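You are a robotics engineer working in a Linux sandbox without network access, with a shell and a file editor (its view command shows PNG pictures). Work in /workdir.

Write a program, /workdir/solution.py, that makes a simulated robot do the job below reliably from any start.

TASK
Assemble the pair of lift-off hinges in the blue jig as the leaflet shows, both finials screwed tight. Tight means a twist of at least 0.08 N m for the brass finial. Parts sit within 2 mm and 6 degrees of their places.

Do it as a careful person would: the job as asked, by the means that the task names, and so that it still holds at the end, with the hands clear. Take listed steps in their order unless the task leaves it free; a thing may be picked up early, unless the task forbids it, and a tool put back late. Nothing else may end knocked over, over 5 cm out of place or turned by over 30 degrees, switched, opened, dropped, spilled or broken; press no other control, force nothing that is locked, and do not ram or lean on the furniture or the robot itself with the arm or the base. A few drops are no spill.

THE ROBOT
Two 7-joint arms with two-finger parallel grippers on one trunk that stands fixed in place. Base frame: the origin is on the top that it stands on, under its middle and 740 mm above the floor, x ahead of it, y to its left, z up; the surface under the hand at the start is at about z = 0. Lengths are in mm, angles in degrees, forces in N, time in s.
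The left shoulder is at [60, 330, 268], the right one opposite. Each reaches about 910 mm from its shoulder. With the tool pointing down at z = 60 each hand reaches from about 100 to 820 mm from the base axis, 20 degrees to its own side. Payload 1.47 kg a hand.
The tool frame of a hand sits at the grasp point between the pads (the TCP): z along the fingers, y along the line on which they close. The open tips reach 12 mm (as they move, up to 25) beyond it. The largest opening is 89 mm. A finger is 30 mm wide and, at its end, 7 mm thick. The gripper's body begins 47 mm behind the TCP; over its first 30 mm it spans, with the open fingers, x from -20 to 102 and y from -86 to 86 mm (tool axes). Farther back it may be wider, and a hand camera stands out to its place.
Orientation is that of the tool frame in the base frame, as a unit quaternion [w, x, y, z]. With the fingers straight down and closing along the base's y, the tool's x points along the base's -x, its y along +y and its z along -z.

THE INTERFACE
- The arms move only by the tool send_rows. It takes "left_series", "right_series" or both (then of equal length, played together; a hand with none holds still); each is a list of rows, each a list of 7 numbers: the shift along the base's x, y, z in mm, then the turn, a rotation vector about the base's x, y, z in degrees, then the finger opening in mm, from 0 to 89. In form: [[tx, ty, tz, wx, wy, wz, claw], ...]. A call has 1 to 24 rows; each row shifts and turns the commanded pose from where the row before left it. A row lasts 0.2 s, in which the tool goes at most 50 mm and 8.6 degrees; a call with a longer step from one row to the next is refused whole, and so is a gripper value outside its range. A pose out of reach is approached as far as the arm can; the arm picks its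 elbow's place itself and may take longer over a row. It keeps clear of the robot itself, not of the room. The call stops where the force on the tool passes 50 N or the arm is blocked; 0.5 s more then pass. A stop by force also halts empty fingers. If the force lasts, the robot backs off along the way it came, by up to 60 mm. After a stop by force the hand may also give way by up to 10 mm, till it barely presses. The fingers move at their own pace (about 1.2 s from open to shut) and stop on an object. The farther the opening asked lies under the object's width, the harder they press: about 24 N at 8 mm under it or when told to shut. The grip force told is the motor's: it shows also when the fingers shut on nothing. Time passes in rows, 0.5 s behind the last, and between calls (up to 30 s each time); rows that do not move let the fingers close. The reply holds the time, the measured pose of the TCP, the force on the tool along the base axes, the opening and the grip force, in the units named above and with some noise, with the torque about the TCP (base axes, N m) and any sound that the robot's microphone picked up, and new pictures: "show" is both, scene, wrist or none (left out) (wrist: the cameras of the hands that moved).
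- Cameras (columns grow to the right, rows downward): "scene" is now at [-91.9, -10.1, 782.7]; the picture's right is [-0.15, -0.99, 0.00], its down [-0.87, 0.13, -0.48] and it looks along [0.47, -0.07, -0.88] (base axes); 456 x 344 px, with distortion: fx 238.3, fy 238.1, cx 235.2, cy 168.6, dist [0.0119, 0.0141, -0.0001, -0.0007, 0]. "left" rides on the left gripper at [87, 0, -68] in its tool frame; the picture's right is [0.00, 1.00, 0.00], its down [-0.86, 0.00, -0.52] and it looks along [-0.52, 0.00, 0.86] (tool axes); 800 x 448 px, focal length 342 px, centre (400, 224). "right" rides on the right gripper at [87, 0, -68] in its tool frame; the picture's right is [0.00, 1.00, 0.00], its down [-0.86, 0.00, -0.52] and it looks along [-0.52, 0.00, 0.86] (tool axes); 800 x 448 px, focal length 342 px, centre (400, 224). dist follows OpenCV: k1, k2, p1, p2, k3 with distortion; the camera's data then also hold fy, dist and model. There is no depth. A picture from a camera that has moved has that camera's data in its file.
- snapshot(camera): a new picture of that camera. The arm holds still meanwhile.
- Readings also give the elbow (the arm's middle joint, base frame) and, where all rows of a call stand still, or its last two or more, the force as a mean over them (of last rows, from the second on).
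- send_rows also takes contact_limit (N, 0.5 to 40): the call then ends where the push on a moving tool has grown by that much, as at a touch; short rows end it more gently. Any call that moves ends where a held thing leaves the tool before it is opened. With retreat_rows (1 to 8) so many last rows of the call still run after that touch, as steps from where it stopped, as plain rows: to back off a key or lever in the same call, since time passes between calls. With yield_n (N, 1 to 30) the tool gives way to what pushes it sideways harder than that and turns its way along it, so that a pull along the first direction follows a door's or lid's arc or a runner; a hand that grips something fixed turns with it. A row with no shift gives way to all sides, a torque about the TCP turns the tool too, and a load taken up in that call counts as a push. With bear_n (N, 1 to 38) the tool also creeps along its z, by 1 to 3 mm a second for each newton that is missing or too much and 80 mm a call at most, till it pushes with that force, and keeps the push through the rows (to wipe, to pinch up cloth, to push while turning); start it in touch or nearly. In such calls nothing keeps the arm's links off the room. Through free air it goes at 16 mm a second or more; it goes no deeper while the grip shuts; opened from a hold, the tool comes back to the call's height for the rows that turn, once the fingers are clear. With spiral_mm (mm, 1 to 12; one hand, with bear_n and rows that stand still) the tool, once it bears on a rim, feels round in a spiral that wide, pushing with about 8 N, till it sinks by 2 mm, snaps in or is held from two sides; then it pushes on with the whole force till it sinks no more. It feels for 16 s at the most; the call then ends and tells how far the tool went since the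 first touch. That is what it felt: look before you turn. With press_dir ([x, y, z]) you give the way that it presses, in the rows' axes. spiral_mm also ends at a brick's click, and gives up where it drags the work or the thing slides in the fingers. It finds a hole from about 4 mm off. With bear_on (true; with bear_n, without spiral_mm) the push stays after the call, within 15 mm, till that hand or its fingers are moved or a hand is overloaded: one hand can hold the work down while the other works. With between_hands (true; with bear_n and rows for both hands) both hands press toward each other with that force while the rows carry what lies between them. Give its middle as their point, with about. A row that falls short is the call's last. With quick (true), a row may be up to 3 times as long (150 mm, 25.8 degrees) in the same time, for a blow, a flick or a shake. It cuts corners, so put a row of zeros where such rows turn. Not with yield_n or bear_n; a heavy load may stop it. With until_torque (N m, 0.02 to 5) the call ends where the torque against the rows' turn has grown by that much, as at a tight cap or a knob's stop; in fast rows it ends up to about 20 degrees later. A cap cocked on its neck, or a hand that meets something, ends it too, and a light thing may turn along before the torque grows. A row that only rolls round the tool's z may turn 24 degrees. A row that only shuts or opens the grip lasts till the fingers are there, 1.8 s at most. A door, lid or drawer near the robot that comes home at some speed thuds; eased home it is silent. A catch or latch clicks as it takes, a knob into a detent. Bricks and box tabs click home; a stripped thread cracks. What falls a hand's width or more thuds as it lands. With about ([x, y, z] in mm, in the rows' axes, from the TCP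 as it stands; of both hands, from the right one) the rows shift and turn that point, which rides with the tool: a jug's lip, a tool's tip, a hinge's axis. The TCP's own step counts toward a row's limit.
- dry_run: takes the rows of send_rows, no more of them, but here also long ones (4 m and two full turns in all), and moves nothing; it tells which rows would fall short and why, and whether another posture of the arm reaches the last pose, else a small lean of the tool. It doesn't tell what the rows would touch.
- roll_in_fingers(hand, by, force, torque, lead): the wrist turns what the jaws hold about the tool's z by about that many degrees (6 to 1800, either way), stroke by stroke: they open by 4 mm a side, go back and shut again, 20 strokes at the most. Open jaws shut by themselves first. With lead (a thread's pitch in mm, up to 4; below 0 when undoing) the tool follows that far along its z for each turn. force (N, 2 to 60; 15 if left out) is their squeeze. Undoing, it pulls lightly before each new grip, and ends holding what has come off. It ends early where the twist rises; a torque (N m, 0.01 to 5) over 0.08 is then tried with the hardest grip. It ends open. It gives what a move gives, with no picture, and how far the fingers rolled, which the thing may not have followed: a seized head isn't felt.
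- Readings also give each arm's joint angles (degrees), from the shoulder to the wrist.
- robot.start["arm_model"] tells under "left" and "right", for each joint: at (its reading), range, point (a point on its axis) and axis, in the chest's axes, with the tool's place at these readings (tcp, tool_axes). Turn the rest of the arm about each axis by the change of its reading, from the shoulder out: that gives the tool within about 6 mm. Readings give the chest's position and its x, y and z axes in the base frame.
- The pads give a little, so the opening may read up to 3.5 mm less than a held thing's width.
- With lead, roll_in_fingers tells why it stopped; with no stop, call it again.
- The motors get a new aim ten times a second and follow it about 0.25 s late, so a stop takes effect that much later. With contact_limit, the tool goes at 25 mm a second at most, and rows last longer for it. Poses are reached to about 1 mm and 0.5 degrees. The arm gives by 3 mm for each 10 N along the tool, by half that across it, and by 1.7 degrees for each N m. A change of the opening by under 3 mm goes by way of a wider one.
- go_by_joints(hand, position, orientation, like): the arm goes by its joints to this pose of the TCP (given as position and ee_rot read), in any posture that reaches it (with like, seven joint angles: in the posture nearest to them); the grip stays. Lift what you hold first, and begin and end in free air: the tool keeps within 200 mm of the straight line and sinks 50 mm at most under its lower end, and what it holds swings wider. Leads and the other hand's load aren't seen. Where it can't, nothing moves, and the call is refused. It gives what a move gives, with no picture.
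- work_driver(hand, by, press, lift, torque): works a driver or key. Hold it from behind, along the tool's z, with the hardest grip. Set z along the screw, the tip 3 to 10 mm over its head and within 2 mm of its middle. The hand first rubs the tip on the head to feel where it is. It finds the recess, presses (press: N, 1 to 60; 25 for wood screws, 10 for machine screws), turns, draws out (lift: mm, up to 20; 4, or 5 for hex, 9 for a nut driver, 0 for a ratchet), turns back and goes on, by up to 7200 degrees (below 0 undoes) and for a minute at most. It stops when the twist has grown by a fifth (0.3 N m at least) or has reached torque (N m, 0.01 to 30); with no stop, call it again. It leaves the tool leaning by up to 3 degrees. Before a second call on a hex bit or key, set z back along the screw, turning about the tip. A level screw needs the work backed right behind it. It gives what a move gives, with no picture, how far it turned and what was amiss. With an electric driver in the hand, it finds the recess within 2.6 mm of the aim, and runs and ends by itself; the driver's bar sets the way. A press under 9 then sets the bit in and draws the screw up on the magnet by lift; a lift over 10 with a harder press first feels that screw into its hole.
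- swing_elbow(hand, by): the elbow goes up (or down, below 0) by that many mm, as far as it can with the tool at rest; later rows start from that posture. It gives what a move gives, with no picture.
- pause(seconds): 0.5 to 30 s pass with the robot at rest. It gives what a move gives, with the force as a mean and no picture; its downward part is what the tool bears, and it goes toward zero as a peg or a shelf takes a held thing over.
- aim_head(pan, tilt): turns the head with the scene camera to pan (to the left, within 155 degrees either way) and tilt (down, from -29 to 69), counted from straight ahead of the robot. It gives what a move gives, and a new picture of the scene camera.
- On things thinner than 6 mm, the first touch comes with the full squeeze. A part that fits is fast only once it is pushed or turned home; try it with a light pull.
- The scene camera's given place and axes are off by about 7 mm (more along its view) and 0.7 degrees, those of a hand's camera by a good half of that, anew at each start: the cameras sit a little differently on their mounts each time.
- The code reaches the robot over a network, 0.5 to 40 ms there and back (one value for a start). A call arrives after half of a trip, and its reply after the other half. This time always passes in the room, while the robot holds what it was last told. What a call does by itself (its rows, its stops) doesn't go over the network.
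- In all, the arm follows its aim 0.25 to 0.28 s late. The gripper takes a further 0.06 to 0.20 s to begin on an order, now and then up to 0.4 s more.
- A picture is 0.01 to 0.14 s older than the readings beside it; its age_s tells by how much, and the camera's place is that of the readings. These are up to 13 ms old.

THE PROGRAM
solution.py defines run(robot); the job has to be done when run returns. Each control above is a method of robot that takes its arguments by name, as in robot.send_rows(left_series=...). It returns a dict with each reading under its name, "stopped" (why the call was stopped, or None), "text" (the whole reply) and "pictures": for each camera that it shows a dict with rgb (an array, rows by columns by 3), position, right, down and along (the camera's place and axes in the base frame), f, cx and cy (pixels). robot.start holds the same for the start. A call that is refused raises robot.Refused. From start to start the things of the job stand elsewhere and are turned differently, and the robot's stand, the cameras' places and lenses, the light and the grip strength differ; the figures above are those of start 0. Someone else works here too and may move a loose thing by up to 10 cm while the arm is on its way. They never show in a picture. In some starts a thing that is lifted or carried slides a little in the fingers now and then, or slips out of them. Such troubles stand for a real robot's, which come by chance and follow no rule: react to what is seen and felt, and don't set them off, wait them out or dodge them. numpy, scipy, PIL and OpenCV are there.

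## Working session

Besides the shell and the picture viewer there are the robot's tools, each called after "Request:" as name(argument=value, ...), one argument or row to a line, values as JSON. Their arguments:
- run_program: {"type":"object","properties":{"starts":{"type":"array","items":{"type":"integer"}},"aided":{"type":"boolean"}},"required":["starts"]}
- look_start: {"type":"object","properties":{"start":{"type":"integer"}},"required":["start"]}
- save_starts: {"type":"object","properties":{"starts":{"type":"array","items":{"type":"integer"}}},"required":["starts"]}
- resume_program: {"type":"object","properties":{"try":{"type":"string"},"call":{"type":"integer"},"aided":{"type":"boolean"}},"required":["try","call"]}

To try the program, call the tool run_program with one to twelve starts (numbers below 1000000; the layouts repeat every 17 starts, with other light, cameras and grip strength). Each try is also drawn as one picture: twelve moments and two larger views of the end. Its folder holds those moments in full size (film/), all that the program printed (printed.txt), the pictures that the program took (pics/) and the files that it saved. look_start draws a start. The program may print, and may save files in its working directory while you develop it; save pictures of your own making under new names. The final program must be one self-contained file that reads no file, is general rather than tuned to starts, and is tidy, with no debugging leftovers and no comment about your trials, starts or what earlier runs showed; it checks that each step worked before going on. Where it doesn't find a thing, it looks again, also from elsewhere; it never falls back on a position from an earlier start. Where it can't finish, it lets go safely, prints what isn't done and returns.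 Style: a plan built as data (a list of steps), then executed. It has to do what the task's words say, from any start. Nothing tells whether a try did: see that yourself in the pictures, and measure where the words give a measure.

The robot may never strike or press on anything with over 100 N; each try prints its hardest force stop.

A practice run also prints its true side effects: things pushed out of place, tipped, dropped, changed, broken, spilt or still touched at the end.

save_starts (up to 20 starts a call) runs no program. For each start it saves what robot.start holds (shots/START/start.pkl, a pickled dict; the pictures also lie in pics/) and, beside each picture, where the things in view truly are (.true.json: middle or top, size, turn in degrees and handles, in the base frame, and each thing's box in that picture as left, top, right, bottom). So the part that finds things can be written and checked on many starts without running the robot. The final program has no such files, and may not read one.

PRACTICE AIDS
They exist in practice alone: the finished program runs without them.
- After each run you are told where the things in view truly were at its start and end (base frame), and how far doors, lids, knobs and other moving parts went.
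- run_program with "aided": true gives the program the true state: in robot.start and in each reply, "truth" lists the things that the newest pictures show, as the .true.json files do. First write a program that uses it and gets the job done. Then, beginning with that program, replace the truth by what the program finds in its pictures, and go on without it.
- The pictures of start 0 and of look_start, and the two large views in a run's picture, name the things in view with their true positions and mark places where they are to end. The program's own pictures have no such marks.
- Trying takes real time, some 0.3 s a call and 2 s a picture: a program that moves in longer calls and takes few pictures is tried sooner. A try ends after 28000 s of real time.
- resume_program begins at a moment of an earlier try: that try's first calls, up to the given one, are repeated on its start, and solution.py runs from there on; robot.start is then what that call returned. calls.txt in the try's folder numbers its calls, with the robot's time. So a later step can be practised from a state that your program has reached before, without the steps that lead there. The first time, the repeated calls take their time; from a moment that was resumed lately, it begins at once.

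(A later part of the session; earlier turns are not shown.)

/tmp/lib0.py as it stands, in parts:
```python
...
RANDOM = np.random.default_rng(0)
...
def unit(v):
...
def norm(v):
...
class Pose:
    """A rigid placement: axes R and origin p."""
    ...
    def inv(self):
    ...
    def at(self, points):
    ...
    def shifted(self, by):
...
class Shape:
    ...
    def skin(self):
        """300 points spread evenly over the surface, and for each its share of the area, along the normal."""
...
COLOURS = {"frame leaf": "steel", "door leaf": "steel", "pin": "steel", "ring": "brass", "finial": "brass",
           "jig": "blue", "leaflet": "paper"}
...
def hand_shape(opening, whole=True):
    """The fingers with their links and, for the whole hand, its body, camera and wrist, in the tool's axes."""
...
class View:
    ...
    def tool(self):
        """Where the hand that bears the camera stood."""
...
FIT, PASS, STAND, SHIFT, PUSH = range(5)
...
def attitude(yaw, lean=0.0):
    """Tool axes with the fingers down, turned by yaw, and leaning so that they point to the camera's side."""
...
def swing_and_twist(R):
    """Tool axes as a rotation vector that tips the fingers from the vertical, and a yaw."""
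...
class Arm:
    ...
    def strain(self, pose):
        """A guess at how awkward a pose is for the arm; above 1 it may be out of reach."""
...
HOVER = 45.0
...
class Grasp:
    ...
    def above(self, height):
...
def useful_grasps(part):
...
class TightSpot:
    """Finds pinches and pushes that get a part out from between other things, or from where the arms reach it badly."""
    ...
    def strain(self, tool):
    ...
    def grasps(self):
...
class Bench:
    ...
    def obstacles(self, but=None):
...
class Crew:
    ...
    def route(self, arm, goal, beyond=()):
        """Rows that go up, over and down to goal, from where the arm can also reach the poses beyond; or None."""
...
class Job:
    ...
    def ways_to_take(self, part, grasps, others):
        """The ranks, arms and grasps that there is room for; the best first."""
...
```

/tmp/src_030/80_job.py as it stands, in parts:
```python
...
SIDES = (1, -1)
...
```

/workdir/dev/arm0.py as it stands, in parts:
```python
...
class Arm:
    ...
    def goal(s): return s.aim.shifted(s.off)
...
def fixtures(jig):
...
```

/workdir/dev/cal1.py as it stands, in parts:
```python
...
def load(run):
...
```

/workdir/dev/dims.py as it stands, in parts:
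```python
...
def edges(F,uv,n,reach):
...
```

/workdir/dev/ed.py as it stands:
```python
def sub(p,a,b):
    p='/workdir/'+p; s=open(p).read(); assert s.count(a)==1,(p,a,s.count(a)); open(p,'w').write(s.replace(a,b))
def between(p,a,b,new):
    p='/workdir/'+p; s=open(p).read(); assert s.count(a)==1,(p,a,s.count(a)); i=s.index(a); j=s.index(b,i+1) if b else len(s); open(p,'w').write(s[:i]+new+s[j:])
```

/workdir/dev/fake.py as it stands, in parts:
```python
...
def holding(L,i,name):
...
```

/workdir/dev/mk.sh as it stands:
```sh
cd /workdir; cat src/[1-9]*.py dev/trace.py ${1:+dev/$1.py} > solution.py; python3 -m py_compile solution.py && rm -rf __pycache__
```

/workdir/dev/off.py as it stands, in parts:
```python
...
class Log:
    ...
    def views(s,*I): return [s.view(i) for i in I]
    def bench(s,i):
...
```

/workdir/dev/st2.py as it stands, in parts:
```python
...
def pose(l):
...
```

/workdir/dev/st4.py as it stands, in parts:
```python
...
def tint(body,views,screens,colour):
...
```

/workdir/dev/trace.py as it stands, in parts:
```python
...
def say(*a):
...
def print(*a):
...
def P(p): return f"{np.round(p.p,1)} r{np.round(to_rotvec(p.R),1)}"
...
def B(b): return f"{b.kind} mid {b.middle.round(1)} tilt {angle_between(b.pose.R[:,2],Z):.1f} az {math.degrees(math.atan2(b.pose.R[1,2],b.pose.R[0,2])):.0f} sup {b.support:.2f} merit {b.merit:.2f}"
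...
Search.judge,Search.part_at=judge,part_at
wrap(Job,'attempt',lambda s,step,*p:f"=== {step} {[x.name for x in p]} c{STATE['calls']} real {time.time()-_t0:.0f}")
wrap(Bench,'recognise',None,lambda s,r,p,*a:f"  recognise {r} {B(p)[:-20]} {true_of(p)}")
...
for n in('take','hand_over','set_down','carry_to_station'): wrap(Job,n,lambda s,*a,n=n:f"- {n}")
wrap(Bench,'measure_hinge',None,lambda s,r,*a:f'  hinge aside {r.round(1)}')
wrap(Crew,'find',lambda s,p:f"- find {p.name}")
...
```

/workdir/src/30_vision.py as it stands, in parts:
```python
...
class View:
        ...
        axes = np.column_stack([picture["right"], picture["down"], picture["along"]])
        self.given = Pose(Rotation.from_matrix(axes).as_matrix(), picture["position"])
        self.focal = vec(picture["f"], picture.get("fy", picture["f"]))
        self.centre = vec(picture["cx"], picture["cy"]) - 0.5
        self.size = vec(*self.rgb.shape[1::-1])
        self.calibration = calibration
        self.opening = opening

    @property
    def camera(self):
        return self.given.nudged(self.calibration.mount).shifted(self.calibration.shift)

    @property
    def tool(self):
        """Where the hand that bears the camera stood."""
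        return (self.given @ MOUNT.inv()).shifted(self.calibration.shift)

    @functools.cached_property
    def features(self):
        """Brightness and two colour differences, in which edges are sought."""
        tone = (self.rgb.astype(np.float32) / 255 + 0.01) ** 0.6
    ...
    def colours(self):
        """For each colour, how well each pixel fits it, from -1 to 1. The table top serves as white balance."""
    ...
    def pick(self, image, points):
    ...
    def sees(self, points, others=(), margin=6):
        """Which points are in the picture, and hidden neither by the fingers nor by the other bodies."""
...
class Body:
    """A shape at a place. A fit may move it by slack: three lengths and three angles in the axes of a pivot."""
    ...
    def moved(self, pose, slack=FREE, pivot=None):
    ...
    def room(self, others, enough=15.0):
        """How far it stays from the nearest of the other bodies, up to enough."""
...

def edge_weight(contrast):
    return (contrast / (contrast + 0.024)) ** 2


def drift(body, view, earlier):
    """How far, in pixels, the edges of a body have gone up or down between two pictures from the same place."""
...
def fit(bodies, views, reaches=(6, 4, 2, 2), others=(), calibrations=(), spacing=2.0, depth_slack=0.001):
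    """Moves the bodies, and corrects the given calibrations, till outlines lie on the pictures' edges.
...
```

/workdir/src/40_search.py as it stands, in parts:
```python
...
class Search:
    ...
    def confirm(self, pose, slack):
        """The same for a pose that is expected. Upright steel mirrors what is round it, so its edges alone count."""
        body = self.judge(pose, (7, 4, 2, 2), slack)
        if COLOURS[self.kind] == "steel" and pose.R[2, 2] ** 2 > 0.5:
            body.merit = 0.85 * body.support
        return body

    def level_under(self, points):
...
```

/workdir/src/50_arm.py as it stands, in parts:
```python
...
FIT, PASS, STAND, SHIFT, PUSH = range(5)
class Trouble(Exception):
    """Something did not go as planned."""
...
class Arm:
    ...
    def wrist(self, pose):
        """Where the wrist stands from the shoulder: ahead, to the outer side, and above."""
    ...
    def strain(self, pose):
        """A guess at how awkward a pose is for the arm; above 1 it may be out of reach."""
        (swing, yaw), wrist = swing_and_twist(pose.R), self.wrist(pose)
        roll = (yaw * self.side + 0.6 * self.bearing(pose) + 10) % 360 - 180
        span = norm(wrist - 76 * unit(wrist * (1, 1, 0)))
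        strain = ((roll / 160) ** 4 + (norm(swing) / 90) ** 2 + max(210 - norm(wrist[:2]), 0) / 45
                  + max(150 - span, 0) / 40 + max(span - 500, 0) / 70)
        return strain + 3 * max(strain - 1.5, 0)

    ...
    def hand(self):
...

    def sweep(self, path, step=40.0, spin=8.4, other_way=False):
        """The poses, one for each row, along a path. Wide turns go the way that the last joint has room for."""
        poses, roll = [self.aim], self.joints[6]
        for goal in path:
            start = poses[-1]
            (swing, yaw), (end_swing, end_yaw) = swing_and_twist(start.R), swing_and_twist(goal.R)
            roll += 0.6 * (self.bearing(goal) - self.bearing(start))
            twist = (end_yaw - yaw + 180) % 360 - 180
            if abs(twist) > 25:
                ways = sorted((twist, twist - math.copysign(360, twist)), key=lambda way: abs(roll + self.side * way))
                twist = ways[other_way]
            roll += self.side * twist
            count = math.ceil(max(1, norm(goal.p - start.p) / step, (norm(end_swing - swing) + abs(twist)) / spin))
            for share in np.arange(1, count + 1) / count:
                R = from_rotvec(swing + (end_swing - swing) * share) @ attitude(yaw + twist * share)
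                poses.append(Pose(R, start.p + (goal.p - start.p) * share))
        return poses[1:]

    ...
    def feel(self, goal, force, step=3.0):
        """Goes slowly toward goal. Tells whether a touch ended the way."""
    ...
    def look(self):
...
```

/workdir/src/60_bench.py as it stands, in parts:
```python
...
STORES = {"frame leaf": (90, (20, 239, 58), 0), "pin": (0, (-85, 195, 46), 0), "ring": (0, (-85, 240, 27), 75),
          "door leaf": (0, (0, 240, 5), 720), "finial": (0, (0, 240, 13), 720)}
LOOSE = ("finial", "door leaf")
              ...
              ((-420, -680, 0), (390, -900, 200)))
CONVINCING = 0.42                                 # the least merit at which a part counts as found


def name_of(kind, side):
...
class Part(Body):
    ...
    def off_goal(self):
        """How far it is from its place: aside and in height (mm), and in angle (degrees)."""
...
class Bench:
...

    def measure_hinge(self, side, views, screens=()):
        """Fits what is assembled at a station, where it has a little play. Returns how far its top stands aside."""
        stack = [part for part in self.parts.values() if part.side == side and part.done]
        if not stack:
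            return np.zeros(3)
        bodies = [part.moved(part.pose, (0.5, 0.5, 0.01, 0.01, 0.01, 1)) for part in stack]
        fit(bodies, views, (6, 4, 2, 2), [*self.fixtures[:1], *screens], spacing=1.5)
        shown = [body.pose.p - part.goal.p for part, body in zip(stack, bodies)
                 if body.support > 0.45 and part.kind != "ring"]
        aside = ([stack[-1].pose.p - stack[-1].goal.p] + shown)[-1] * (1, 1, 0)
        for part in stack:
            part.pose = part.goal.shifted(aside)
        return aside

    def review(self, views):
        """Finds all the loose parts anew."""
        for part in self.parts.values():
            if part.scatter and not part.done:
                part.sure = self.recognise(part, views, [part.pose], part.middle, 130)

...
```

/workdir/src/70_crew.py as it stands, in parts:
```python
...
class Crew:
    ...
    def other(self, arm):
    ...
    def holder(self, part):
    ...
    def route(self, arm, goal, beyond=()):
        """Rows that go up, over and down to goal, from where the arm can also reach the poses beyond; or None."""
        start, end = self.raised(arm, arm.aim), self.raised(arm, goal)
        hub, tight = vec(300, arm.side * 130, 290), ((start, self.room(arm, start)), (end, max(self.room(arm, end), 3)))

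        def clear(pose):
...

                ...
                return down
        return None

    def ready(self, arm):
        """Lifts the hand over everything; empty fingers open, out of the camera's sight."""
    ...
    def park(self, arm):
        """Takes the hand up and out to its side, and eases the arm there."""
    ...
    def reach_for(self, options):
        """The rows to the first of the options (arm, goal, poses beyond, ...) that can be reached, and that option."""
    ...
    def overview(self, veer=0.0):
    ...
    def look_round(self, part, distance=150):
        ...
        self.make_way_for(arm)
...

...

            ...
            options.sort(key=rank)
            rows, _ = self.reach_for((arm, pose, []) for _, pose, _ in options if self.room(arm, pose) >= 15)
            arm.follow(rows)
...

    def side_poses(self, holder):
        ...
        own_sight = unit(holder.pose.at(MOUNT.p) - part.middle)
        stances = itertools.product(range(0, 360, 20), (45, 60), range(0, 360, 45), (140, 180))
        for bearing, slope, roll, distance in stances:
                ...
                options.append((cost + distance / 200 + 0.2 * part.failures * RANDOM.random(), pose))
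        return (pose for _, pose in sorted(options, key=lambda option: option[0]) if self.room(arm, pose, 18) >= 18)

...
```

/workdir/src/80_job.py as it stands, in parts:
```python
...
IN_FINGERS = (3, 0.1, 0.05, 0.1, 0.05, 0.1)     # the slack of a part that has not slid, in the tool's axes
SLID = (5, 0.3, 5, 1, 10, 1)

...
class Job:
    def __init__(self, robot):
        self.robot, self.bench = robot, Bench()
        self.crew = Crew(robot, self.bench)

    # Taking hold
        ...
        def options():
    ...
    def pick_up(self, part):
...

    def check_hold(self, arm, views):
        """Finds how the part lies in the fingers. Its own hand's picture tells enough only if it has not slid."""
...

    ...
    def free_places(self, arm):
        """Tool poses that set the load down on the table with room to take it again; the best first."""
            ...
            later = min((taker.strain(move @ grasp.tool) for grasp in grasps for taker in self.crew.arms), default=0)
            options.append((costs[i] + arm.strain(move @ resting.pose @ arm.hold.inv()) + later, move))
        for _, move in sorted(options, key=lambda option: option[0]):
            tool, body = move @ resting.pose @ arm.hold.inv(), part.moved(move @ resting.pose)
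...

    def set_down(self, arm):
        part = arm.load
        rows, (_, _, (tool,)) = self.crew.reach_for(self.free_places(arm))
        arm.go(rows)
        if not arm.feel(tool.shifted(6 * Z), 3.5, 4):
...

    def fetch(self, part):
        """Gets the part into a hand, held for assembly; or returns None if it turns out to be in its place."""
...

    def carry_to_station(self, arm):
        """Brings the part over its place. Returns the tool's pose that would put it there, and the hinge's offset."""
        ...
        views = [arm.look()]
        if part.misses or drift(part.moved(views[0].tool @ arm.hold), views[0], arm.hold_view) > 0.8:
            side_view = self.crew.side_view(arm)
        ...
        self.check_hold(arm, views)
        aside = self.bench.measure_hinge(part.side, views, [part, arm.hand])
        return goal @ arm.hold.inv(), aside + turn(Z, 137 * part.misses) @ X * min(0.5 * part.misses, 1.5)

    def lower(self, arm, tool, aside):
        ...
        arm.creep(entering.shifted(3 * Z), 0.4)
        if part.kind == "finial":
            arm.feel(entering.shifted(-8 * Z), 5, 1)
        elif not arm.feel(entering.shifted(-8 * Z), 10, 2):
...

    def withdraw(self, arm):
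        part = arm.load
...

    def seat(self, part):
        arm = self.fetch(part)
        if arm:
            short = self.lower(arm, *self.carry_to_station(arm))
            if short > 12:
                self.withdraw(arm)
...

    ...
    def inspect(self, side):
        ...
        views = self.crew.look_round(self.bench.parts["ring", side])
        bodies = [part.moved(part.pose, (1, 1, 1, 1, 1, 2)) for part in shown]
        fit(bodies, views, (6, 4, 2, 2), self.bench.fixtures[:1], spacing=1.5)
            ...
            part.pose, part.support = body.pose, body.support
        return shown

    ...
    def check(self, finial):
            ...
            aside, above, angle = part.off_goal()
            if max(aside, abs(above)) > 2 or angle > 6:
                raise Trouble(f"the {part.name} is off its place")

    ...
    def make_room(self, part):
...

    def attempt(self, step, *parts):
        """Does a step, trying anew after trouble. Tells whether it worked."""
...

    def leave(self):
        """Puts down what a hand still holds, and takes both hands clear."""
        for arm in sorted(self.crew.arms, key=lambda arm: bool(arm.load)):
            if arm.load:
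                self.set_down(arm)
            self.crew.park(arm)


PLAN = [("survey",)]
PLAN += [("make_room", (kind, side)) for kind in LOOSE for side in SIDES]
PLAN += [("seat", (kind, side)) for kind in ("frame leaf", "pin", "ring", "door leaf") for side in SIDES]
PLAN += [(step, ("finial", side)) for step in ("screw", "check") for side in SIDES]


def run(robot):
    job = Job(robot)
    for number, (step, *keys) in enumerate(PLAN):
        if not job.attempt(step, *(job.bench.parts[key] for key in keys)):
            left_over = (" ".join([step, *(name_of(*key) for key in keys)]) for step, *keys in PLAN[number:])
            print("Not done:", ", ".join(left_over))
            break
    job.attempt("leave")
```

```bash
cd /workdir; grep "recognise.*finial" runs/031_start69/trace.txt | cut -c1-110 | uniq | head -8;  sed -n '/=== make_room/,/=== seat/p' runs/031_start69/trace.txt | cut -c1-130 | grep -v "^   c" | head -30; sed -n 1033,1110p runs/031_start69/trace.txt | cut -c1-150 | grep -v "view [0-9]*$" | grep -v "w8[89]"|  sed 's/ F\[[^]]*\]//; s/ j\[[^]]*\]//' | head -50; sed -n 130,243p src/55_grasps.py
```

```text
  recognise True finial mid [258.4 332.5   8.3] tilt 90.0 az 178  (4.4s)
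  recognise True finial mid [ 385.4 -366.7   13.2] tilt 0.0 az 91  (2.6s)
  recognise True finial mid [131.2  79.7   9.3] tilt 90.3 az 148  (1.5s)
  recognise True finial mid [ 430.  -320.    13.1] tilt 0.1 az -126  (1.5s)
  recognise True finial mid [131.3  79.9   9.8] tilt 90.2 az 148  (1.2s)
  recognise True finial mid [130.   80.5   9.5] tilt 90.2 az 148  (1.3s)
  recognise True finial mid [130.7  80.2   9.1] tilt 90.1 az 148  (3.0s)
  recognise True finial mid [ 430.3 -319.9   14.6] tilt 3.2 az 158  (2.3s)
=== make_room ['left finial'] c46 real 153
- take
  approach left use 3 cost 1.5 open 34 stroke None room 6.5 (51.9s)
      judge [13] finial mid [257.5 332.6   8.3] tilt 90.0 az 179 sup 0.84 merit 0.79 moved [-0.9  0.   0. ]
  clasp left use 3 cost 1.51 hold [22.  -0.1 16.2] r[-62.3 -64.   71.2]
- set_down
- find left finial
      dry: row 19: the arm would meet the robot's body; short by 0.0 mm and 6.0 degrees; another posture of the arm reach
      dry: row 16: the arm would meet the robot's body; short by 13.0 mm and 0.0 degrees; another posture of the arm reac
      judge [15, 16, 14] finial mid [131.2  79.7   9.3] tilt 90.3 az 148 sup 0.80 merit 0.78 moved [ 0.9 -0.2  1. ]
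      spot [131.  80.  10.] [15, 16, 14] finial mid [131.2  79.7   9.3] tilt 90.2 az 147 sup 0.79 merit 0.77
  recognise True finial mid [131.2  79.7   9.3] tilt 90.3 az 148  (1.5s)
=== make_room ['right finial'] c79 real 467
- take
  approach right use 0 cost 0.0 open 34 stroke None room 3.6 (0.7s)
      judge [17] finial mid [ 384.9 -366.3   13.2] tilt 0.0 az 90 sup 0.77 merit 0.71 moved [-0.5  0.4  0. ]
  clasp right use 0 cost 0.00 hold [ 0.  0. 34.] r[   0. -180.   -0.]
  hold before [-0.   0.  34.2] r[ -0. 180.   0.]
  hold after  [-0.1 -0.  34.2] r[ -0. 180.   0.] [18] sup 0.64 mid [ 384.9 -366.4   13.2] tilt 0.0  (0.0s)
- set_down
- find right finial
      judge [21, 19, 20] finial mid [ 430.  -320.    13.1] tilt 0.1 az -126 sup 0.74 merit 0.71 moved [-0.2  0.2 -0. ]
      spot [ 430. -320.   13.] [21, 20, 19] finial mid [ 430.  -320.    13.2] tilt 0.0 az -63 sup 0.73 merit 0.70
  recognise True finial mid [ 430.  -320.    13.1] tilt 0.1 az -126  (1.5s)
=== make_room ['left door leaf'] c110 real 520
=== make_room ['right door leaf'] c110 real 522
- take
  approach right use 3 cost 1.5 open 65 stroke None room 8.0 (56.4s)
      judge [22] door leaf mid [ 365. -393.    9.] tilt 92.9 az -32 sup 0.65 merit 0.61 moved [ 0.5  0.1 -0. ]
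  clasp right use 3 cost 1.48 hold [-59.9  15.2   6.2] r[-74.   61.8 -77.7]
!! screw: no arm finds a way there
- find left finial
      dry: row 20: the arm would meet the robot's body; short by 0.0 mm and 6.0 degrees; another posture of the arm reach
      dry: row 16: the arm would meet the robot's body; short by 8.0 mm and 0.0 degrees; another posture of the arm reach
      judge [159, 160, 158] finial mid [130.2  79.9   9.7] tilt 90.0 az 148 sup 0.79 merit 0.77 moved [ 0.1 -0.2 -0.2]
      spot [130.  80.  10.] [159, 160, 158] finial mid [130.3  79.9   9.7] tilt 89.8 az 147 sup 0.80 merit 0.77
  recognise True finial mid [130.2  79.9   9.7] tilt 90.0 az 148  (1.4s)
- take
   c932 r t1619.8 n1 p[ 284.1 -455.5  322.8] y90 l0 e[ 4.1 -5.2  2.8] w33.5  
   c933 r t1624.2 n19 p[133.8  75.9  74.6] y33 l0 e[ 3.8 -4.2  3.5] w33.5  
  approach right use 3 cost 1.1 open 34 stroke None room 8.0 (44.5s)
      judge [161] finial mid [129.8  79.9   9.7] tilt 90.0 az 147 sup 0.83 merit 0.81 moved [-0.4 -0.   0. ]
   c935 r t1626.2 n6 p[133.1  74.9  47.7] y33 l0 e[ 3.5 -5.1  3.6] w33.5 7  
   c936 r t1627.5 n4 p[130.1  80.   32.3] y33 l0 e[ 0.5 -0.   0.2] w33.5 7  
   c937 r t1629.8 n7 p[130.7  79.8  24.8] y33 l0 e[ 1.1 -0.2  2.7] w33.9 6 TOUCH 
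   c938 r t1630.5 n1 p[130.7  79.8  24.9] y33 l0 e[ 0.   0.  -0.2] w33.7  
  clasp right use 3 cost 1.12 hold [-13.5  -0.   16.4] r[66.5 71.3 66.2]
   c939 r t1631.8 n1 p[130.4  79.7  25.3] y33 l0 e[-0.3 -0.1  0.2] w16.4  
   c940 r t1633.8 n7 p[130.3  79.   60.1] y33 l0 e[-0.4 -0.8 -0. ] w16.4 20  
- set_down
   c942 r t1637.9 n16 p[130.3   4.   85.3] y123 l0 e[ 0.7 -0.2  0.2] w16.4  
   c943 r t1641.3 n14 p[129.6   3.7  30. ] y122 l0 e[ 0.  -0.5 -1.1] w16.4 3.5  
   c944 r t1643.0 n16 p[129.7   3.5  25.5] y122 l0 e[ 0.1 -0.7 10.4] w16.4 2.5 TOUCH 
   c945 r t1644.2 n1 p[129.7   3.5  25.5] y122 l0 e[0. 0. 0.] w30.3  
   c946 r t1646.1 n7 p[129.2   4.1  60.9] y122 l0 e[-0.5  0.6  0.4] w30.3 7  
- find left finial
   c947 r t1647.4 n4 p[130.    3.3 154.2] y122 l0 e[ 0.3 -0.2 -0.7] w30.3  
      judge [162, 163, 164] finial mid [129.7   3.7   8.5] tilt 90.0 az 58 sup 0.73 merit 0.72 moved [-0.3 -0.3 -1.4]
      spot [130.   4.   9.] [162, 163, 164] finial mid [129.6   3.6   8.3] tilt 90.0 az 58 sup 0.73 merit 0.72
  recognise True finial mid [129.7   3.7   8.5] tilt 90.0 az 58  (1.2s)
- take
   c963 l t1671.4 n1 p[280.  408.1 321. ] y90 l0 e[ 0.  -1.6  1. ] w33.1  
   c964 l t1675.1 n16 p[139.9  18.   72.3] y58 l60 e[ 0.1 -1.6  0.6] w33.1  
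  approach left use 2 cost 1.2 open 34 stroke None room 7.5 (0.1s)
      judge [165] finial mid [129.4   3.3   8.5] tilt 90.0 az 58 sup 0.81 merit 0.77 moved [-0.3 -0.4  0. ]
   c966 l t1677.1 n6 p[140.   16.8  45. ] y58 l60 e[ 0.4 -2.4  0.3] w33.1 7  
   c967 l t1678.2 n3 p[139.7  19.6  33.6] y58 l60 e[0.1 0.4 0.9] w33.1 7  
   c968 l t1680.4 n7 p[140.   19.8  25.3] y58 l60 e[0.4 0.6 2.6] w33.1 6 TOUCH 
   c969 l t1681.1 n1 p[139.9  19.7  25.3] y58 l60 e[-0.1 -0.1 -0.3] w33.1  
  clasp left use 2 cost 1.23 hold [ 0.3 -0.  36.9] r[-110.4 -110.4   29.6]
   c970 l t1682.6 n1 p[139.   19.5  25.9] y58 l60 e[-1.  -0.3  0.3] w17.0  
   c971 l t1684.6 n7 p[138.7  19.8  60.7] y58 l60 e[-1.3  0.   0.1] w17.0 20  
- set_down
   c973 l t1690.3 n22 p[136.8 -12.2  93.4] y118 l30 e[-1.3 -1.5  1.3] w17.0  
   c974 l t1693.6 n14 p[137.2 -11.   38.4] y118 l30 e[-0.9 -0.3  0.3] w17.0 3.5  
   c975 l t1695.9 n16 p[137.7 -10.9  32.3] y118 l30 e[-0.4 -0.2 10.2] w17.0 2.5 TOUCH 
   c976 l t1696.8 n1 p[137.7 -10.9  32.2] y118 l30 e[ 0.   0.  -0.1] w30.8  
   c977 l t1698.7 n7 p[138.  -11.1  67.1] y118 l30 e[ 0.3 -0.2 -0.2] w30.8 7  
- find left finial
   c978 l t1700.1 n4 p[138.1 -11.9 158.9] y118 l30 e[ 0.4 -1.  -0.4] w30.8  
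def hand_points(opening):
    """Points on the edges of the hand, closest together on the fingers."""
    fingers = Shape()
    for lo, hi in hand_shape(opening).boxes:
        if hi[2] > 0:
            fingers.box(lo, hi)
    return np.vstack([fingers.outline(X, 3)[0], hand_shape(opening).probes])


class TightSpot:
    """Finds pinches and pushes that get a part out from between other things, or from where the arms reach it badly."""

    def __init__(self, part, others, arms):
        self.part, self.arms, self.points = part, arms, part.pose.at(np.vstack([part.shape.probes, part.shape.skin[0]]))
        self.slanted = [body for body in others if body.kind == "leaflet"]
        self.corner, heights = part.middle[:2] - 300, np.zeros((600, 600), np.float32)
        blocks = [body.pose.at(list(itertools.product(*zip(*span))))
                  for body in others if body not in self.slanted for span in body.shape.spans]
        for corners in sorted(blocks, key=lambda corners: corners[:, 2].max()):
            outline = cv2.convexHull(np.round(corners[:, :2] - self.corner).astype(np.int32))
            cv2.fillConvexPoly(heights, outline, round(corners[:, 2].max()))
        self.tops = np.unique(heights)
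        self.beside = np.dstack([distance_transform_edt(heights < top) - distance_transform_edt(heights >= top)
                                 for top in self.tops]).astype(np.float32)
        plain = [grasp for grasp in useful_grasps(part) if grasp.room(part, [])]
        self.hands = [(grasp.tool, grasp.above(2).at(hand_points(round(grasp.opening))))
                      for grasp in plain[::len(plain) // 8 + 1]]
        self.slides = list(self.ways_out())

    def room(self, points):
        """Roughly how far the points stay from the other things, all but the leaflet taken as upright prisms."""
        x, y = np.clip(points[:, :2] - self.corner + 0.5, 0, 599).astype(int).T
        gaps = np.maximum(self.beside[y, x], 3 * (points[:, 2:].astype(np.float32) - self.tops) + 3).min(axis=1)
        gaps = np.min([gaps, *(body.gap(points) for body in self.slanted)], axis=0)
        return gaps.min() - 0.02 * np.count_nonzero(gaps < 0)

    def strain(self, tool):
        return min(arm.strain(tool) for arm in self.arms)

    def awkwardness(self, move):
        """How hard the part would be to take after this move; 0 is easy."""
        plain = [np.clip(5 - self.room(move.at(points)), 0, 12) / 3 + min(self.strain(move @ tool), 4)
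                 for tool, points in self.hands]
        return min(plain, default=0) + max(20 - self.room(move.at(self.points) + 6 * Z), 0) / 6

    def ways_out(self):
        """The costs and shifts of pushes that leave the part easier to take. Things by its way may turn it aside."""
        now, least = self.awkwardness(Pose()), min(self.room(self.points), 0) - 1.5
        dodges = sorted(itertools.product((0, 1.5, -1.5, 3, -3), (0, 2, -2, 4, -4)), key=norm)
        for bearing in range(0, 360, 10):
            heading, dodged = turn(Z, bearing), np.zeros(2)
            for length in range(6, 100, 6):
                for dodge in dodged + dodges:
                    R = turn(Z, dodge[1])
                    move = Pose(R, self.part.middle - R @ self.part.middle + heading @ (length, dodge[0], 0))
                    if self.room(move.at(self.points)) > least:
                        break
                else:
                    break
                dodged, then = dodge, self.awkwardness(move)
                if now - then > 1.5 - 0.3 * self.part.failures:
                    yield length / 60 + norm(dodged) / 15 + then, heading @ X * length

    def pinch(self, which, spin, first, second, skew, lean, aside, depth, play, sense):
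        """A grasp made of these numbers, with its least margin."""
        part = self.part
        lo, hi, axis, width = PINCHES[part.kind][int(which)]
        pose = part.pose if "leaf" in part.kind else part.pose @ Pose(turn(Z, spin))
        across, contact = pose.R @ axis, pose.at(lo + np.subtract(hi, lo) * (first, first, second))
        closing = turn(Z, skew * (width < 20)) @ levelled(across)
        forward = turn(closing, lean) @ -steepest(closing)
        R = axes_from(forward, math.copysign(1, sense) * np.cross(closing, forward))
        tool = Pose(R, contact + R @ (aside, 0, depth + abs(across @ forward) * width / 2 - tip_reach(width)))
        cost = 4 / depth + 4 / (15 - abs(aside)) + 6 / play + norm(contact - part.middle) / 40 + abs(skew) / 30
        grasp = Grasp(SHIFT, tool, pose, width, cost + 3 * abs(closing[2]) * (width > 7), play)
        hand = tool.at(hand_points(round(grasp.opening)))
        return grasp, min(self.room(hand), 2 * part.gap(hand).min() - 2.5, 50 * (-0.45 - forward[2]))

    def push(self, which, target, bearing, behind, lower, yaw, lean, roll):
        """A stroke of the shut fingers made of these numbers, with its least margin."""
        (cost, shift), point = self.slides[int(which)], self.points[int(target)]
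        way, R = unit(shift), attitude(yaw, lean) @ turn(X, roll)
        tool = Pose(R, point - behind * turn(Z, bearing) @ way)
        tool.p[2] = point[2] - lower - (FINGERS.probes @ R[2]).min()
        before, after = (FINGERS.distance(tool.local(self.points - ahead * way)) for ahead in (0, 8))
        lever = np.cross(way, self.points[after < after.min() + 1].mean(axis=0) - self.part.middle)[2]
        hand = tool.at(hand_points(0)) - Z
        rooms = [self.room(hand + share * shift) for share in (0, 0.25, 0.5, 0.75, 1.1)]
        cost += abs(lever) / 10 + 5 / max(-after.min(), 1)
        margin = min(*rooms, 3 * before.min() - 6, -1 - 2 * after.min())
        return Grasp(PUSH, tool, self.part.pose, 0, cost, 0, shift + 4 * way), margin

    def breed(self, make, lows, highs):
        """Grasps made of random numbers between lows and highs; the best are varied further, each by itself."""
        def rank(values):
            grasp, margin = make(*values)
            tightness = 6 / min(margin, 6) if margin > 2 else 11 - 4 * margin
            return grasp.cost + tightness + self.strain(grasp.tool)

        spread, highs = np.subtract(highs, lows), np.subtract(highs, 1e-6)
        draws = sorted(RANDOM.uniform(lows, highs, (4000, len(lows))), key=rank)[:20]
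        for scale in np.geomspace(0.2, 0.02, 20):
            steps = RANDOM.normal(0, scale, (len(draws), 15, len(lows))) * spread
            steps *= RANDOM.random(steps.shape) < 0.4
            draws = [min([draw, *np.clip(draw + tries, lows, highs)], key=rank) for draw, tries in zip(draws, steps)]
        return [grasp for grasp, margin in itertools.starmap(make, draws) if margin > 1]

    def grasps(self):
        found = self.breed(self.pinch, (0, 0, 0, 0, -12, -60, -12.5, 1.4, 5.5, -1),
                           (len(PINCHES[self.part.kind]), 360, 1, 1, 12, 60, 12.5, 15, 17, 1))
        if self.slides:
            found += self.breed(self.push, (0, 0, -90, 8, 0, -180, -55, -35),
                                (len(self.slides), len(self.points), 90, 25, 8, 180, 55, 35))
        return found
```

```bash
cd /workdir; sed -n 555,630p runs/031_start69/trace.txt | cut -c1-170 | grep -v "view [0-9]*$" | grep -v "w8[89]"|  sed 's/ F\[[^]]*\]//; s/ j\[[^]]*\]//' | head -40; grep -c "" runs/031_start69/calls.txt; sed -n 430,470p runs/031_start69/calls.txt | cut -c1-100 | awk '{print $3}' | uniq -c
```

```text
!! screw: no arm finds a way there
      judge [77, 79, 80, 78, 85] finial mid [130.7  80.2   9.1] tilt 90.1 az 148 sup 0.76 merit 0.71 moved [ 0.7 -0.3 -0.4]
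      spot [130.  81.   8.] [77, 79, 80, 78, 85] finial mid [130.4  80.    8.3] tilt 90.0 az 147 sup 0.74 merit 0.69
  recognise True finial mid [130.7  80.2   9.1] tilt 90.1 az 148  (3.0s)
      judge [83, 86, 82, 84, 81] finial mid [ 430.3 -319.9   14. ] tilt 0.2 az -167 sup 0.76 merit 0.72 moved [0.3 0.1 0.9]
      spot [ 430. -320.   15.] [83, 86, 82, 84, 81] finial mid [ 430.3 -319.9   14.6] tilt 3.2 az 158 sup 0.79 merit 0.75
  recognise True finial mid [ 430.3 -319.9   14.6] tilt 3.2 az 158  (2.3s)
- take
   c479 l t741.7 n1 p[280.5 409.2 320.7] y90 l0 e[ 0.5 -0.5  0.7] w33.2  
   c480 l t745.0 n14 p[131.3  79.9  71.2] y148 l1 e[ 0.2 -0.   0.3] w33.2  
  approach left use 3 cost 1.1 open 34 stroke None room 8.0 (17.7s)
      judge [87] finial mid [129.7  80.8   9.1] tilt 90.1 az 149 sup 0.83 merit 0.81 moved [-1.   0.7  0. ]
   c482 l t747.2 n6 p[130.5  80.5  44.8] y148 l1 e[ 0.4 -0.1  0.9] w33.2 7  
   c483 l t748.6 n3 p[129.7  80.1  32.1] y148 l1 e[-0.4 -0.5  0.2] w33.2 7  
   c484 l t750.7 n7 p[130.1  79.8  25.1] y148 l1 e[ 0.  -0.8  3.2] w33.2 6 TOUCH 
   c485 l t751.4 n1 p[130.1  79.6  25.1] y148 l1 e[ 0.  -0.2 -0.3] w33.2  
  clasp left use 3 cost 1.13 hold [13.1  0.  16.5] r[-69.6 -67.5  71.3]
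   c486 l t752.7 n1 p[130.2  80.   25.6] y148 l1 e[0.1 0.2 0.2] w16.4  
   c487 l t754.7 n7 p[129.8  80.2  60. ] y148 l1 e[-0.3  0.4 -0.4] w16.4 20  
- set_down
   c489 l t757.0 n6 p[130.9  79.2  85.9] y148 l1 e[0.2 0.  0.6] w16.4  
   c490 l t760.3 n14 p[130.5  79.   29.8] y148 l1 e[-0.2 -0.2 -1.5] w16.4 3.5  
   c491 l t762.1 n16 p[130.4  78.8  25.7] y148 l1 e[-0.3 -0.4 10.4] w16.4 2.5 TOUCH 
   c492 l t763.3 n1 p[130.4  78.8  25.7] y148 l1 e[0. 0. 0.] w30.4  
   c493 l t765.2 n7 p[130.3  79.4  60.5] y148 l1 e[-0.1  0.6 -0.2] w30.4 7  
- find left finial
   c494 l t766.5 n4 p[130.3  80.2 154.5] y148 l1 e[-0.1  1.4 -0.7] w30.4  
      dry: row 20: the arm would meet the robot's body; short by 0.0 mm and 6.0 degrees; another posture of the arm reach
      dry: row 16: the arm would meet the robot's body; short by 7.0 mm and 0.0 degrees; another posture of the arm reach
      judge [89, 90, 88] finial mid [130.2  79.4   9.7] tilt 89.9 az 148 sup 0.77 merit 0.75 moved [0.6 0.1 0.5]
      spot [130.  80.  10.] [89, 90, 88] finial mid [130.3  79.4   9.7] tilt 90.3 az 148 sup 0.77 merit 0.74
  recognise True finial mid [130.2  79.4   9.7] tilt 89.9 az 148  (1.9s)
- take
      dry: row 12: joint 1, 7 at its end; short by 1.0 mm and 10.0 degrees; no clear posture reaches the last pose from h
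   c509 l t788.6 n3 p[128.   81.  157.5] y330 l15 e[ 0.   0.7 -0.2] w33.2  
!! screw: no arm finds a way there
- find left finial
1081
     41 s
```

```bash
cd /workdir; cat > /tmp/a.py <<'E'
import sys; sys.path.insert(0,'/workdir/dev')
from fake import *
L=Log('031_start69'); job,_=holding(L,160,'left'); c=job.crew; b=job.bench
for arm in c.arms:
    arm.pose=arm.aim=Pose(attitude(arm.side*90),(280,arm.side*np.clip(430+arm.side*b.jig.p[1],380,520),320)); arm.opening=arm.claw=89
part=b.parts['finial',1]; print(B(part),P(b.jig))
others=b.obstacles(part)
G=useful_grasps(part); print(len(G))
ways=job.ways_to_take(part,G,others); print(len(ways))
def show(ways):
  for r,arm,g in ways[:14]:
    arm.claw=g.opening; sw,yaw=swing_and_twist(g.tool.R)
    print(round(r,1),arm.name,g.use,'yaw',round(yaw*arm.side%360),'lean',round(norm(sw)),'wrist',g.tool.at((0,0,-247)).round(),'strain',round(arm.strain(g.tool),2),'route',bool(c.route(arm,g.above(HOVER),[g.tool])))
show(ways)
t=time.time(); T=TightSpot(part,others,c.arms); G=T.grasps(); print(time.time()-t,len(G),len(T.slides))
show(job.ways_to_take(part,G,others))
E
python3 /tmp/a.py
```

```text
finial mid [130.2  80.1   9.9] tilt 90.0 az 148 sup 0.00 merit 0.00 [279.9 -20.3   0. ] r[-0.  -0.   0.1]
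2
2
9.4 left 2 yaw 148 lean 60 wrist [-67. 204. 152.] strain 1.16 route False
9.6 right 2 yaw 212 lean 60 wrist [-67. 204. 152.] strain 0.62 route False
13.843125343322754 20 0
12.2 left 3 yaw 148 lean 0 wrist [131.  80. 272.] strain 0.0 route True
12.2 left 3 yaw 148 lean 0 wrist [131.  80. 272.] strain 0.0 route True
12.2 left 3 yaw 148 lean 1 wrist [128.  82. 273.] strain 0.0 route True
12.2 left 3 yaw 148 lean 0 wrist [129.  81. 273.] strain 0.0 route True
12.2 left 3 yaw 148 lean 1 wrist [133.  78. 273.] strain 0.0 route True
12.2 left 3 yaw 148 lean 0 wrist [131.  80. 273.] strain 0.0 route True
12.2 left 3 yaw 148 lean 0 wrist [129.  81. 273.] strain 0.0 route True
12.2 left 3 yaw 148 lean 4 wrist [117.  89. 273.] strain 0.0 route True
12.2 left 3 yaw 148 lean 1 wrist [132.  79. 273.] strain 0.0 route True
12.3 left 3 yaw 148 lean 1 wrist [133.  78. 273.] strain 0.0 route True
12.3 left 3 yaw 148 lean 1 wrist [128.  81. 273.] strain 0.0 route True
12.3 left 3 yaw 148 lean 0 wrist [133.  78. 273.] strain 0.0 route True
12.3 left 3 yaw 148 lean 0 wrist [127.  82. 273.] strain 0.0 route True
12.3 left 3 yaw 148 lean 0 wrist [127.  82. 273.] strain 0.0 route True
```

```bash
cd /workdir; cp -r src /tmp/src_031; cat > /tmp/e.py <<'E'
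import sys; sys.path.insert(0,'/workdir/dev')
from ed import *
# vision
sub('src/30_vision.py','''def edge_weight(contrast):''','''def tint(body, views, screens, colour):
    """How well the part of a body's surface that is in sight fits a colour, from -1 to 1."""
    points, areas = body.pose.at(body.shape.skin[0]), body.shape.skin[1] @ body.pose.R.T
    total, size = 0.0, 1e-4
    for view in views:
        seen = np.maximum((areas * unit(view.camera.p - points)).sum(axis=1), 0) * view.sees(points, [body, *screens])
        total, size = total + view.pick(view.colours[colour], points) @ seen, size + seen.sum()
    return total / size


def has_its_colour(body, views, screens):
    """Tells a brass part from a steel one of the same outline, and a pin from the edges of a blue slot."""
    if COLOURS[body.kind] == "brass":
        return tint(body, views, screens, "brass") > -0.95
    return body.kind != "pin" or tint(body, views, screens, "blue") < -0.7


def edge_weight(contrast):''')
sub('src/40_search.py','''            body.merit = 0.85 * body.support
        return body''','''            body.merit = 0.85 * body.support
        body.merit *= has_its_colour(body, self.views, self.near)
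        return body''')
# arm
sub('src/50_arm.py','''                  + max(150 - span, 0) / 40 + max(span - 500, 0) / 70)''','''                  + max(-wrist[0], 0) / 80 + max(150 - span, 0) / 40 + max(span - 500, 0) / 70)''')
sub('src/50_arm.py','''    def sweep(self, path''','''    @property
    def fingers(self):
        return Body("hand", hand_shape(round(self.opening), False), self.pose)

    def sweep(self, path''')
# bench
sub('src/60_bench.py','''"door leaf": (0, (0, 240, 5), 720), "finial": (0, (0, 240, 13), 720)}''','''"door leaf": (-90, (20, 330, 58), 900), "finial": (0, (0, 240, 13), 900)}''')
between('src/60_bench.py','    def measure_hinge','    def review','''    def stack(self, side):
        """What is assembled at a station, from the bottom up."""
        return [part for part in self.parts.values() if part.side == side and part.done]

    def fit_parts(self, parts, views, slack, screens=()):
        """The parts fitted to pictures. Each is told how well these bear it out."""
        bodies, screens = [part.moved(part.pose, slack) for part in parts], [*self.fixtures[:1], *screens]
        fit(bodies, views, (6, 4, 2, 2), screens, spacing=1.5)
        for part, body in zip(parts, bodies):
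            part.support = body.support * has_its_colour(body, views, bodies + screens)
        return bodies

    def measure_hinge(self, side, views, screens=()):
        """Fits what is assembled at a station, where it has a little play. Returns how far its top stands aside."""
        stack = self.stack(side)
        if not stack:
            return np.zeros(3)
        bodies = self.fit_parts(stack, views, (0.5, 0.5, 0.01, 0.01, 0.01, 1), screens)
        shown = [body.pose.p - part.goal.p for part, body in zip(stack, bodies)
                 if part.support > 0.45 and part.kind != "ring"]
        aside = ([stack[-1].pose.p - stack[-1].goal.p] + shown)[-1] * (1, 1, 0)
        for part in stack:
            part.pose = part.goal.shifted(aside)
        return aside

    def require_hinge(self, side):
        """Takes back the assembled parts that the last fit should have shown and did not."""
        stack = self.stack(side)
        covered = ("pin", "ring") if self.parts["door leaf", side].done else ()
        missing = [part for part in stack if part.support < FAINT and part.kind not in covered]
        for part in missing:
            part.done, part.sure = False, False
        if missing:
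            raise Trouble(f"the {missing[0].name} is no longer seen in its place")

''')
sub('src/60_bench.py','''counts as found
''','''counts as found
FAINT = 0.35                                      # the least support at which an assembled part counts as still there
''')
# crew
sub('src/70_crew.py','range(0, 360, 45), (140, 180))','range(0, 360, 45), (140, 180, 215))')
sub('src/70_crew.py','if self.room(arm, pose, 18) >= 18)','if self.room(arm, pose) >= 15)')
# job
J='src/80_job.py'
sub(J,'SLID = (5, 0.3, 5, 1, 10, 1)','''SLID = (1.5, 0.3, 5, 1, 10, 1)                  # the same for one that has: it sinks and tips
TRIES = 14                                      # for each step''')
sub(J,'''        self.crew = Crew(robot, self.bench)
''','''        self.crew, self.stuck = Crew(robot, self.bench), False
''')
sub(J,'''    def check_hold(self, arm, views):''','''    def has_slid(self, arm, view):
        return drift(arm.load.moved(view.tool @ arm.hold), view, arm.hold_view) > 0.8

    def check_hold(self, arm, views):''')
sub(J,'''            options.append((costs[i] + arm.strain(move @ resting.pose @ arm.hold.inv()) + later, move))
''','''            now = arm.strain(move @ resting.pose @ arm.hold.inv())
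            options.append((costs[i] + now + later + 0.4 * part.failures * RANDOM.random(), move))
''')
sub(J,'''    def set_down(self, arm):
        part = arm.load
        rows, (_, _, (tool,)) = self.crew.reach_for(self.free_places(arm))
''','''    def free_slots(self, arm):
        """Tool poses that stand a leaf, held upright, in a rack."""
        part = arm.load
        others = [other for other in self.bench.parts.values() if other is not part]
        for side in (arm.side, -arm.side) if "leaf" in part.kind and arm.use == FIT else ():
            store = self.bench.parts[part.kind, side].store
            if part.moved(store).room(others) > 5:
                tool = store @ arm.hold.inv()
                yield arm, tool.shifted(60 * Z), [tool]

    def set_down(self, arm):
        part = arm.load
        rows, (_, _, (tool,)) = self.crew.reach_for(itertools.chain(self.free_slots(arm), self.free_places(arm)))
''')
sub(J,'''                    return None
                self.pick_up(part)''','''                    return None
                self.clear_station(part)
                self.pick_up(part)''')
sub(J,'''    def carry_to_station(self, arm):''','''    def clear_station(self, part):
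        """Takes off what comes after a part and is at its station, should the part itself have left."""
        hinge = [other for other in self.bench.parts.values() if other.side == part.side]
        for later in hinge[:hinge.index(part):-1]:
            if later.off_goal()[0] < 10:
                later.done = False
                self.make_room(later)

    def carry_to_station(self, arm):''')
sub(J,'''        if part.misses or drift(part.moved(views[0].tool @ arm.hold), views[0], arm.hold_view) > 0.8:''','''        if part.misses or self.has_slid(arm, views[0]):''')
sub(J,'''views, [part, arm.hand])
''','''views, [part, arm.fingers])
        self.bench.require_hinge(part.side)
''')
between(J,'''        if part.kind == "finial":
            arm.feel(entering''','''    def withdraw''','''        if part.failures < 4 and self.has_slid(arm, arm.look()):
            raise Trouble(f"the {part.name} has slid in the {arm.name} hand")
        force = 10 if "leaf" in part.kind else 5
        if part.kind == "finial":
            arm.feel(entering.shifted(-8 * Z), force, 1)
        elif not arm.feel(entering.shifted(-8 * Z), force, 2):
            arm.feel(tool.shifted(-0.5 * Z), force, 3)
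        return arm.pose.p[2] - tool.p[2]

''')
sub(J,'''    def seat(self, part):
        arm = self.fetch(part)''','''    def seat(self, part):
        """Puts a part in its place. One that sticks after it has entered is let go: pulling might bring others out."""
        arm = self.fetch(part)''')
sub(J,'if short > 12:','if short > part.entry - 6:')
between(J,'''        bodies = [part.moved(part.pose, (1, 1, 1, 1, 1, 2))''','''        return shown''','''        for part, body in zip(shown, self.bench.fit_parts(shown, views, (1, 1, 1, 1, 1, 2))):
            part.pose = body.pose
''')
sub(J,'''            if max(aside, abs(above)) > 2 or angle > 6:
                raise Trouble(f"the {part.name} is off its place")''','''            if part.support < FAINT or max(aside, abs(above)) > 2 or angle > 6:
                raise Trouble(f"the {part.name} is not seen in its place")''')
between(J,'''    def attempt(self''',None,'''    def leave(self):
        for arm in self.crew.arms:
            self.crew.park(arm)

    # Working through a plan

    def attempt(self, count, step, *keys):
        """Tries a step that was tried count times before, with no other part in hand. Tells whether it worked."""
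        crew, parts = self.crew, [self.bench.parts[key] for key in keys]
        try:
            for arm in crew.arms * self.stuck:
                crew.park(arm)
            for arm in crew.arms:
                if arm.load and (arm.load not in parts or count % 5 == 4):
                    self.set_down(arm)
            if count % 3 == 2 and parts and not crew.holder(parts[0]):
                self.bench.review(crew.overview())
            self.stuck = False
            getattr(self, step)(*parts)
            return True
        except (Trouble, self.robot.Refused) as trouble:
            print(f"{step}: {trouble}")
            self.stuck = isinstance(trouble, (Stuck, self.robot.Refused))
            for part in parts:
                part.sure, part.failures = False, part.failures + 1
            return False

    def execute(self, plan):
        """Does the steps in order, going back to any whose part has left its place. Returns those left undone."""
        tries, finished = collections.Counter(), set()
        while True:
            undone = [step for step in plan
                      if step not in finished or step[0] == "seat" and not self.bench.parts[step[1]].done]
            if not undone or tries[undone[0]] == TRIES:
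                return undone
            if self.attempt(tries[undone[0]], *undone[0]):
                finished.add(undone[0])
            tries[undone[0]] += 1


PLAN = [("survey",)]
PLAN += [("make_room", (kind, side)) for kind in LOOSE for side in SIDES]
PLAN += [("seat", (kind, side)) for kind in ("frame leaf", "pin", "ring", "door leaf") for side in SIDES]
PLAN += [(step, ("finial", side)) for step in ("screw", "check") for side in SIDES]


def run(robot):
    job = Job(robot)
    undone = job.execute(PLAN) + job.execute([("leave",)])
    if undone:
        print("Not done:", ", ".join(" ".join([step, *(name_of(*key) for key in keys)]) for step, *keys in undone))
''')
sub('dev/trace.py','''lambda s,step,*p:f"=== {step} {[x.name for x in p]} c''','''lambda s,n,step,*p:f"=== {step} {[name_of(*x) for x in p]} #{n} c''')
sub('dev/trace.py',"lambda s,r,*a:f'  hinge aside {r.round(1)}')","lambda s,r,side,*a:f'  hinge aside {r.round(1)} {[round(float(p.support),2) for p in s.stack(side)]}')")
E
python3 /tmp/e.py; python3 dev/lint.py; sh dev/mk.sh; ls dev/x*.py; cat dev/x3.py 2>/dev/null | head -30
```

```text
unused ['run']
undefined set()
dev/x1.py
dev/x2.py
```

```bash
cd /workdir; cat > /tmp/e.py <<'E'
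import sys; sys.path.insert(0,'/workdir/dev')
from ed import *
sub('src/30_vision.py','''and a pin from the edges of a blue slot."""''','''and an upright pin from a blue slot's edges."""''')
sub('src/30_vision.py','''body.kind != "pin" or tint(''','''body.kind != "pin" or body.pose.R[2, 2] ** 2 < 0.9 or tint(''')
E
python3 /tmp/e.py; cat > dev/x3.py <<'E'

# ---- experiment: parts are taken out of the jig behind the program's back
_seat=Job.seat; _todo={('pin',1):'frame leaf',('door leaf',1):'pin',('door leaf',-1):'ring'}
def seat(s,part):
    kind=_todo.pop((part.kind,part.side),None)
    if kind:
        v=s.bench.parts[kind,part.side]; say('@@@ removing',v.name); pose=v.pose
        v.done=False; s.pick_up(v); arm=s.crew.holder(v)
        if kind=='frame leaf': arm.use=STAND
        s.set_down(arm); say('@@@ left at',B(v)); v.pose,v.done=pose,True
        s.crew.park(arm)
    _seat(s,part)
Job.seat=seat
E
sh dev/mk.sh x3; python3 dev/lint.py
```

```text
unused ['run']
undefined set()
```

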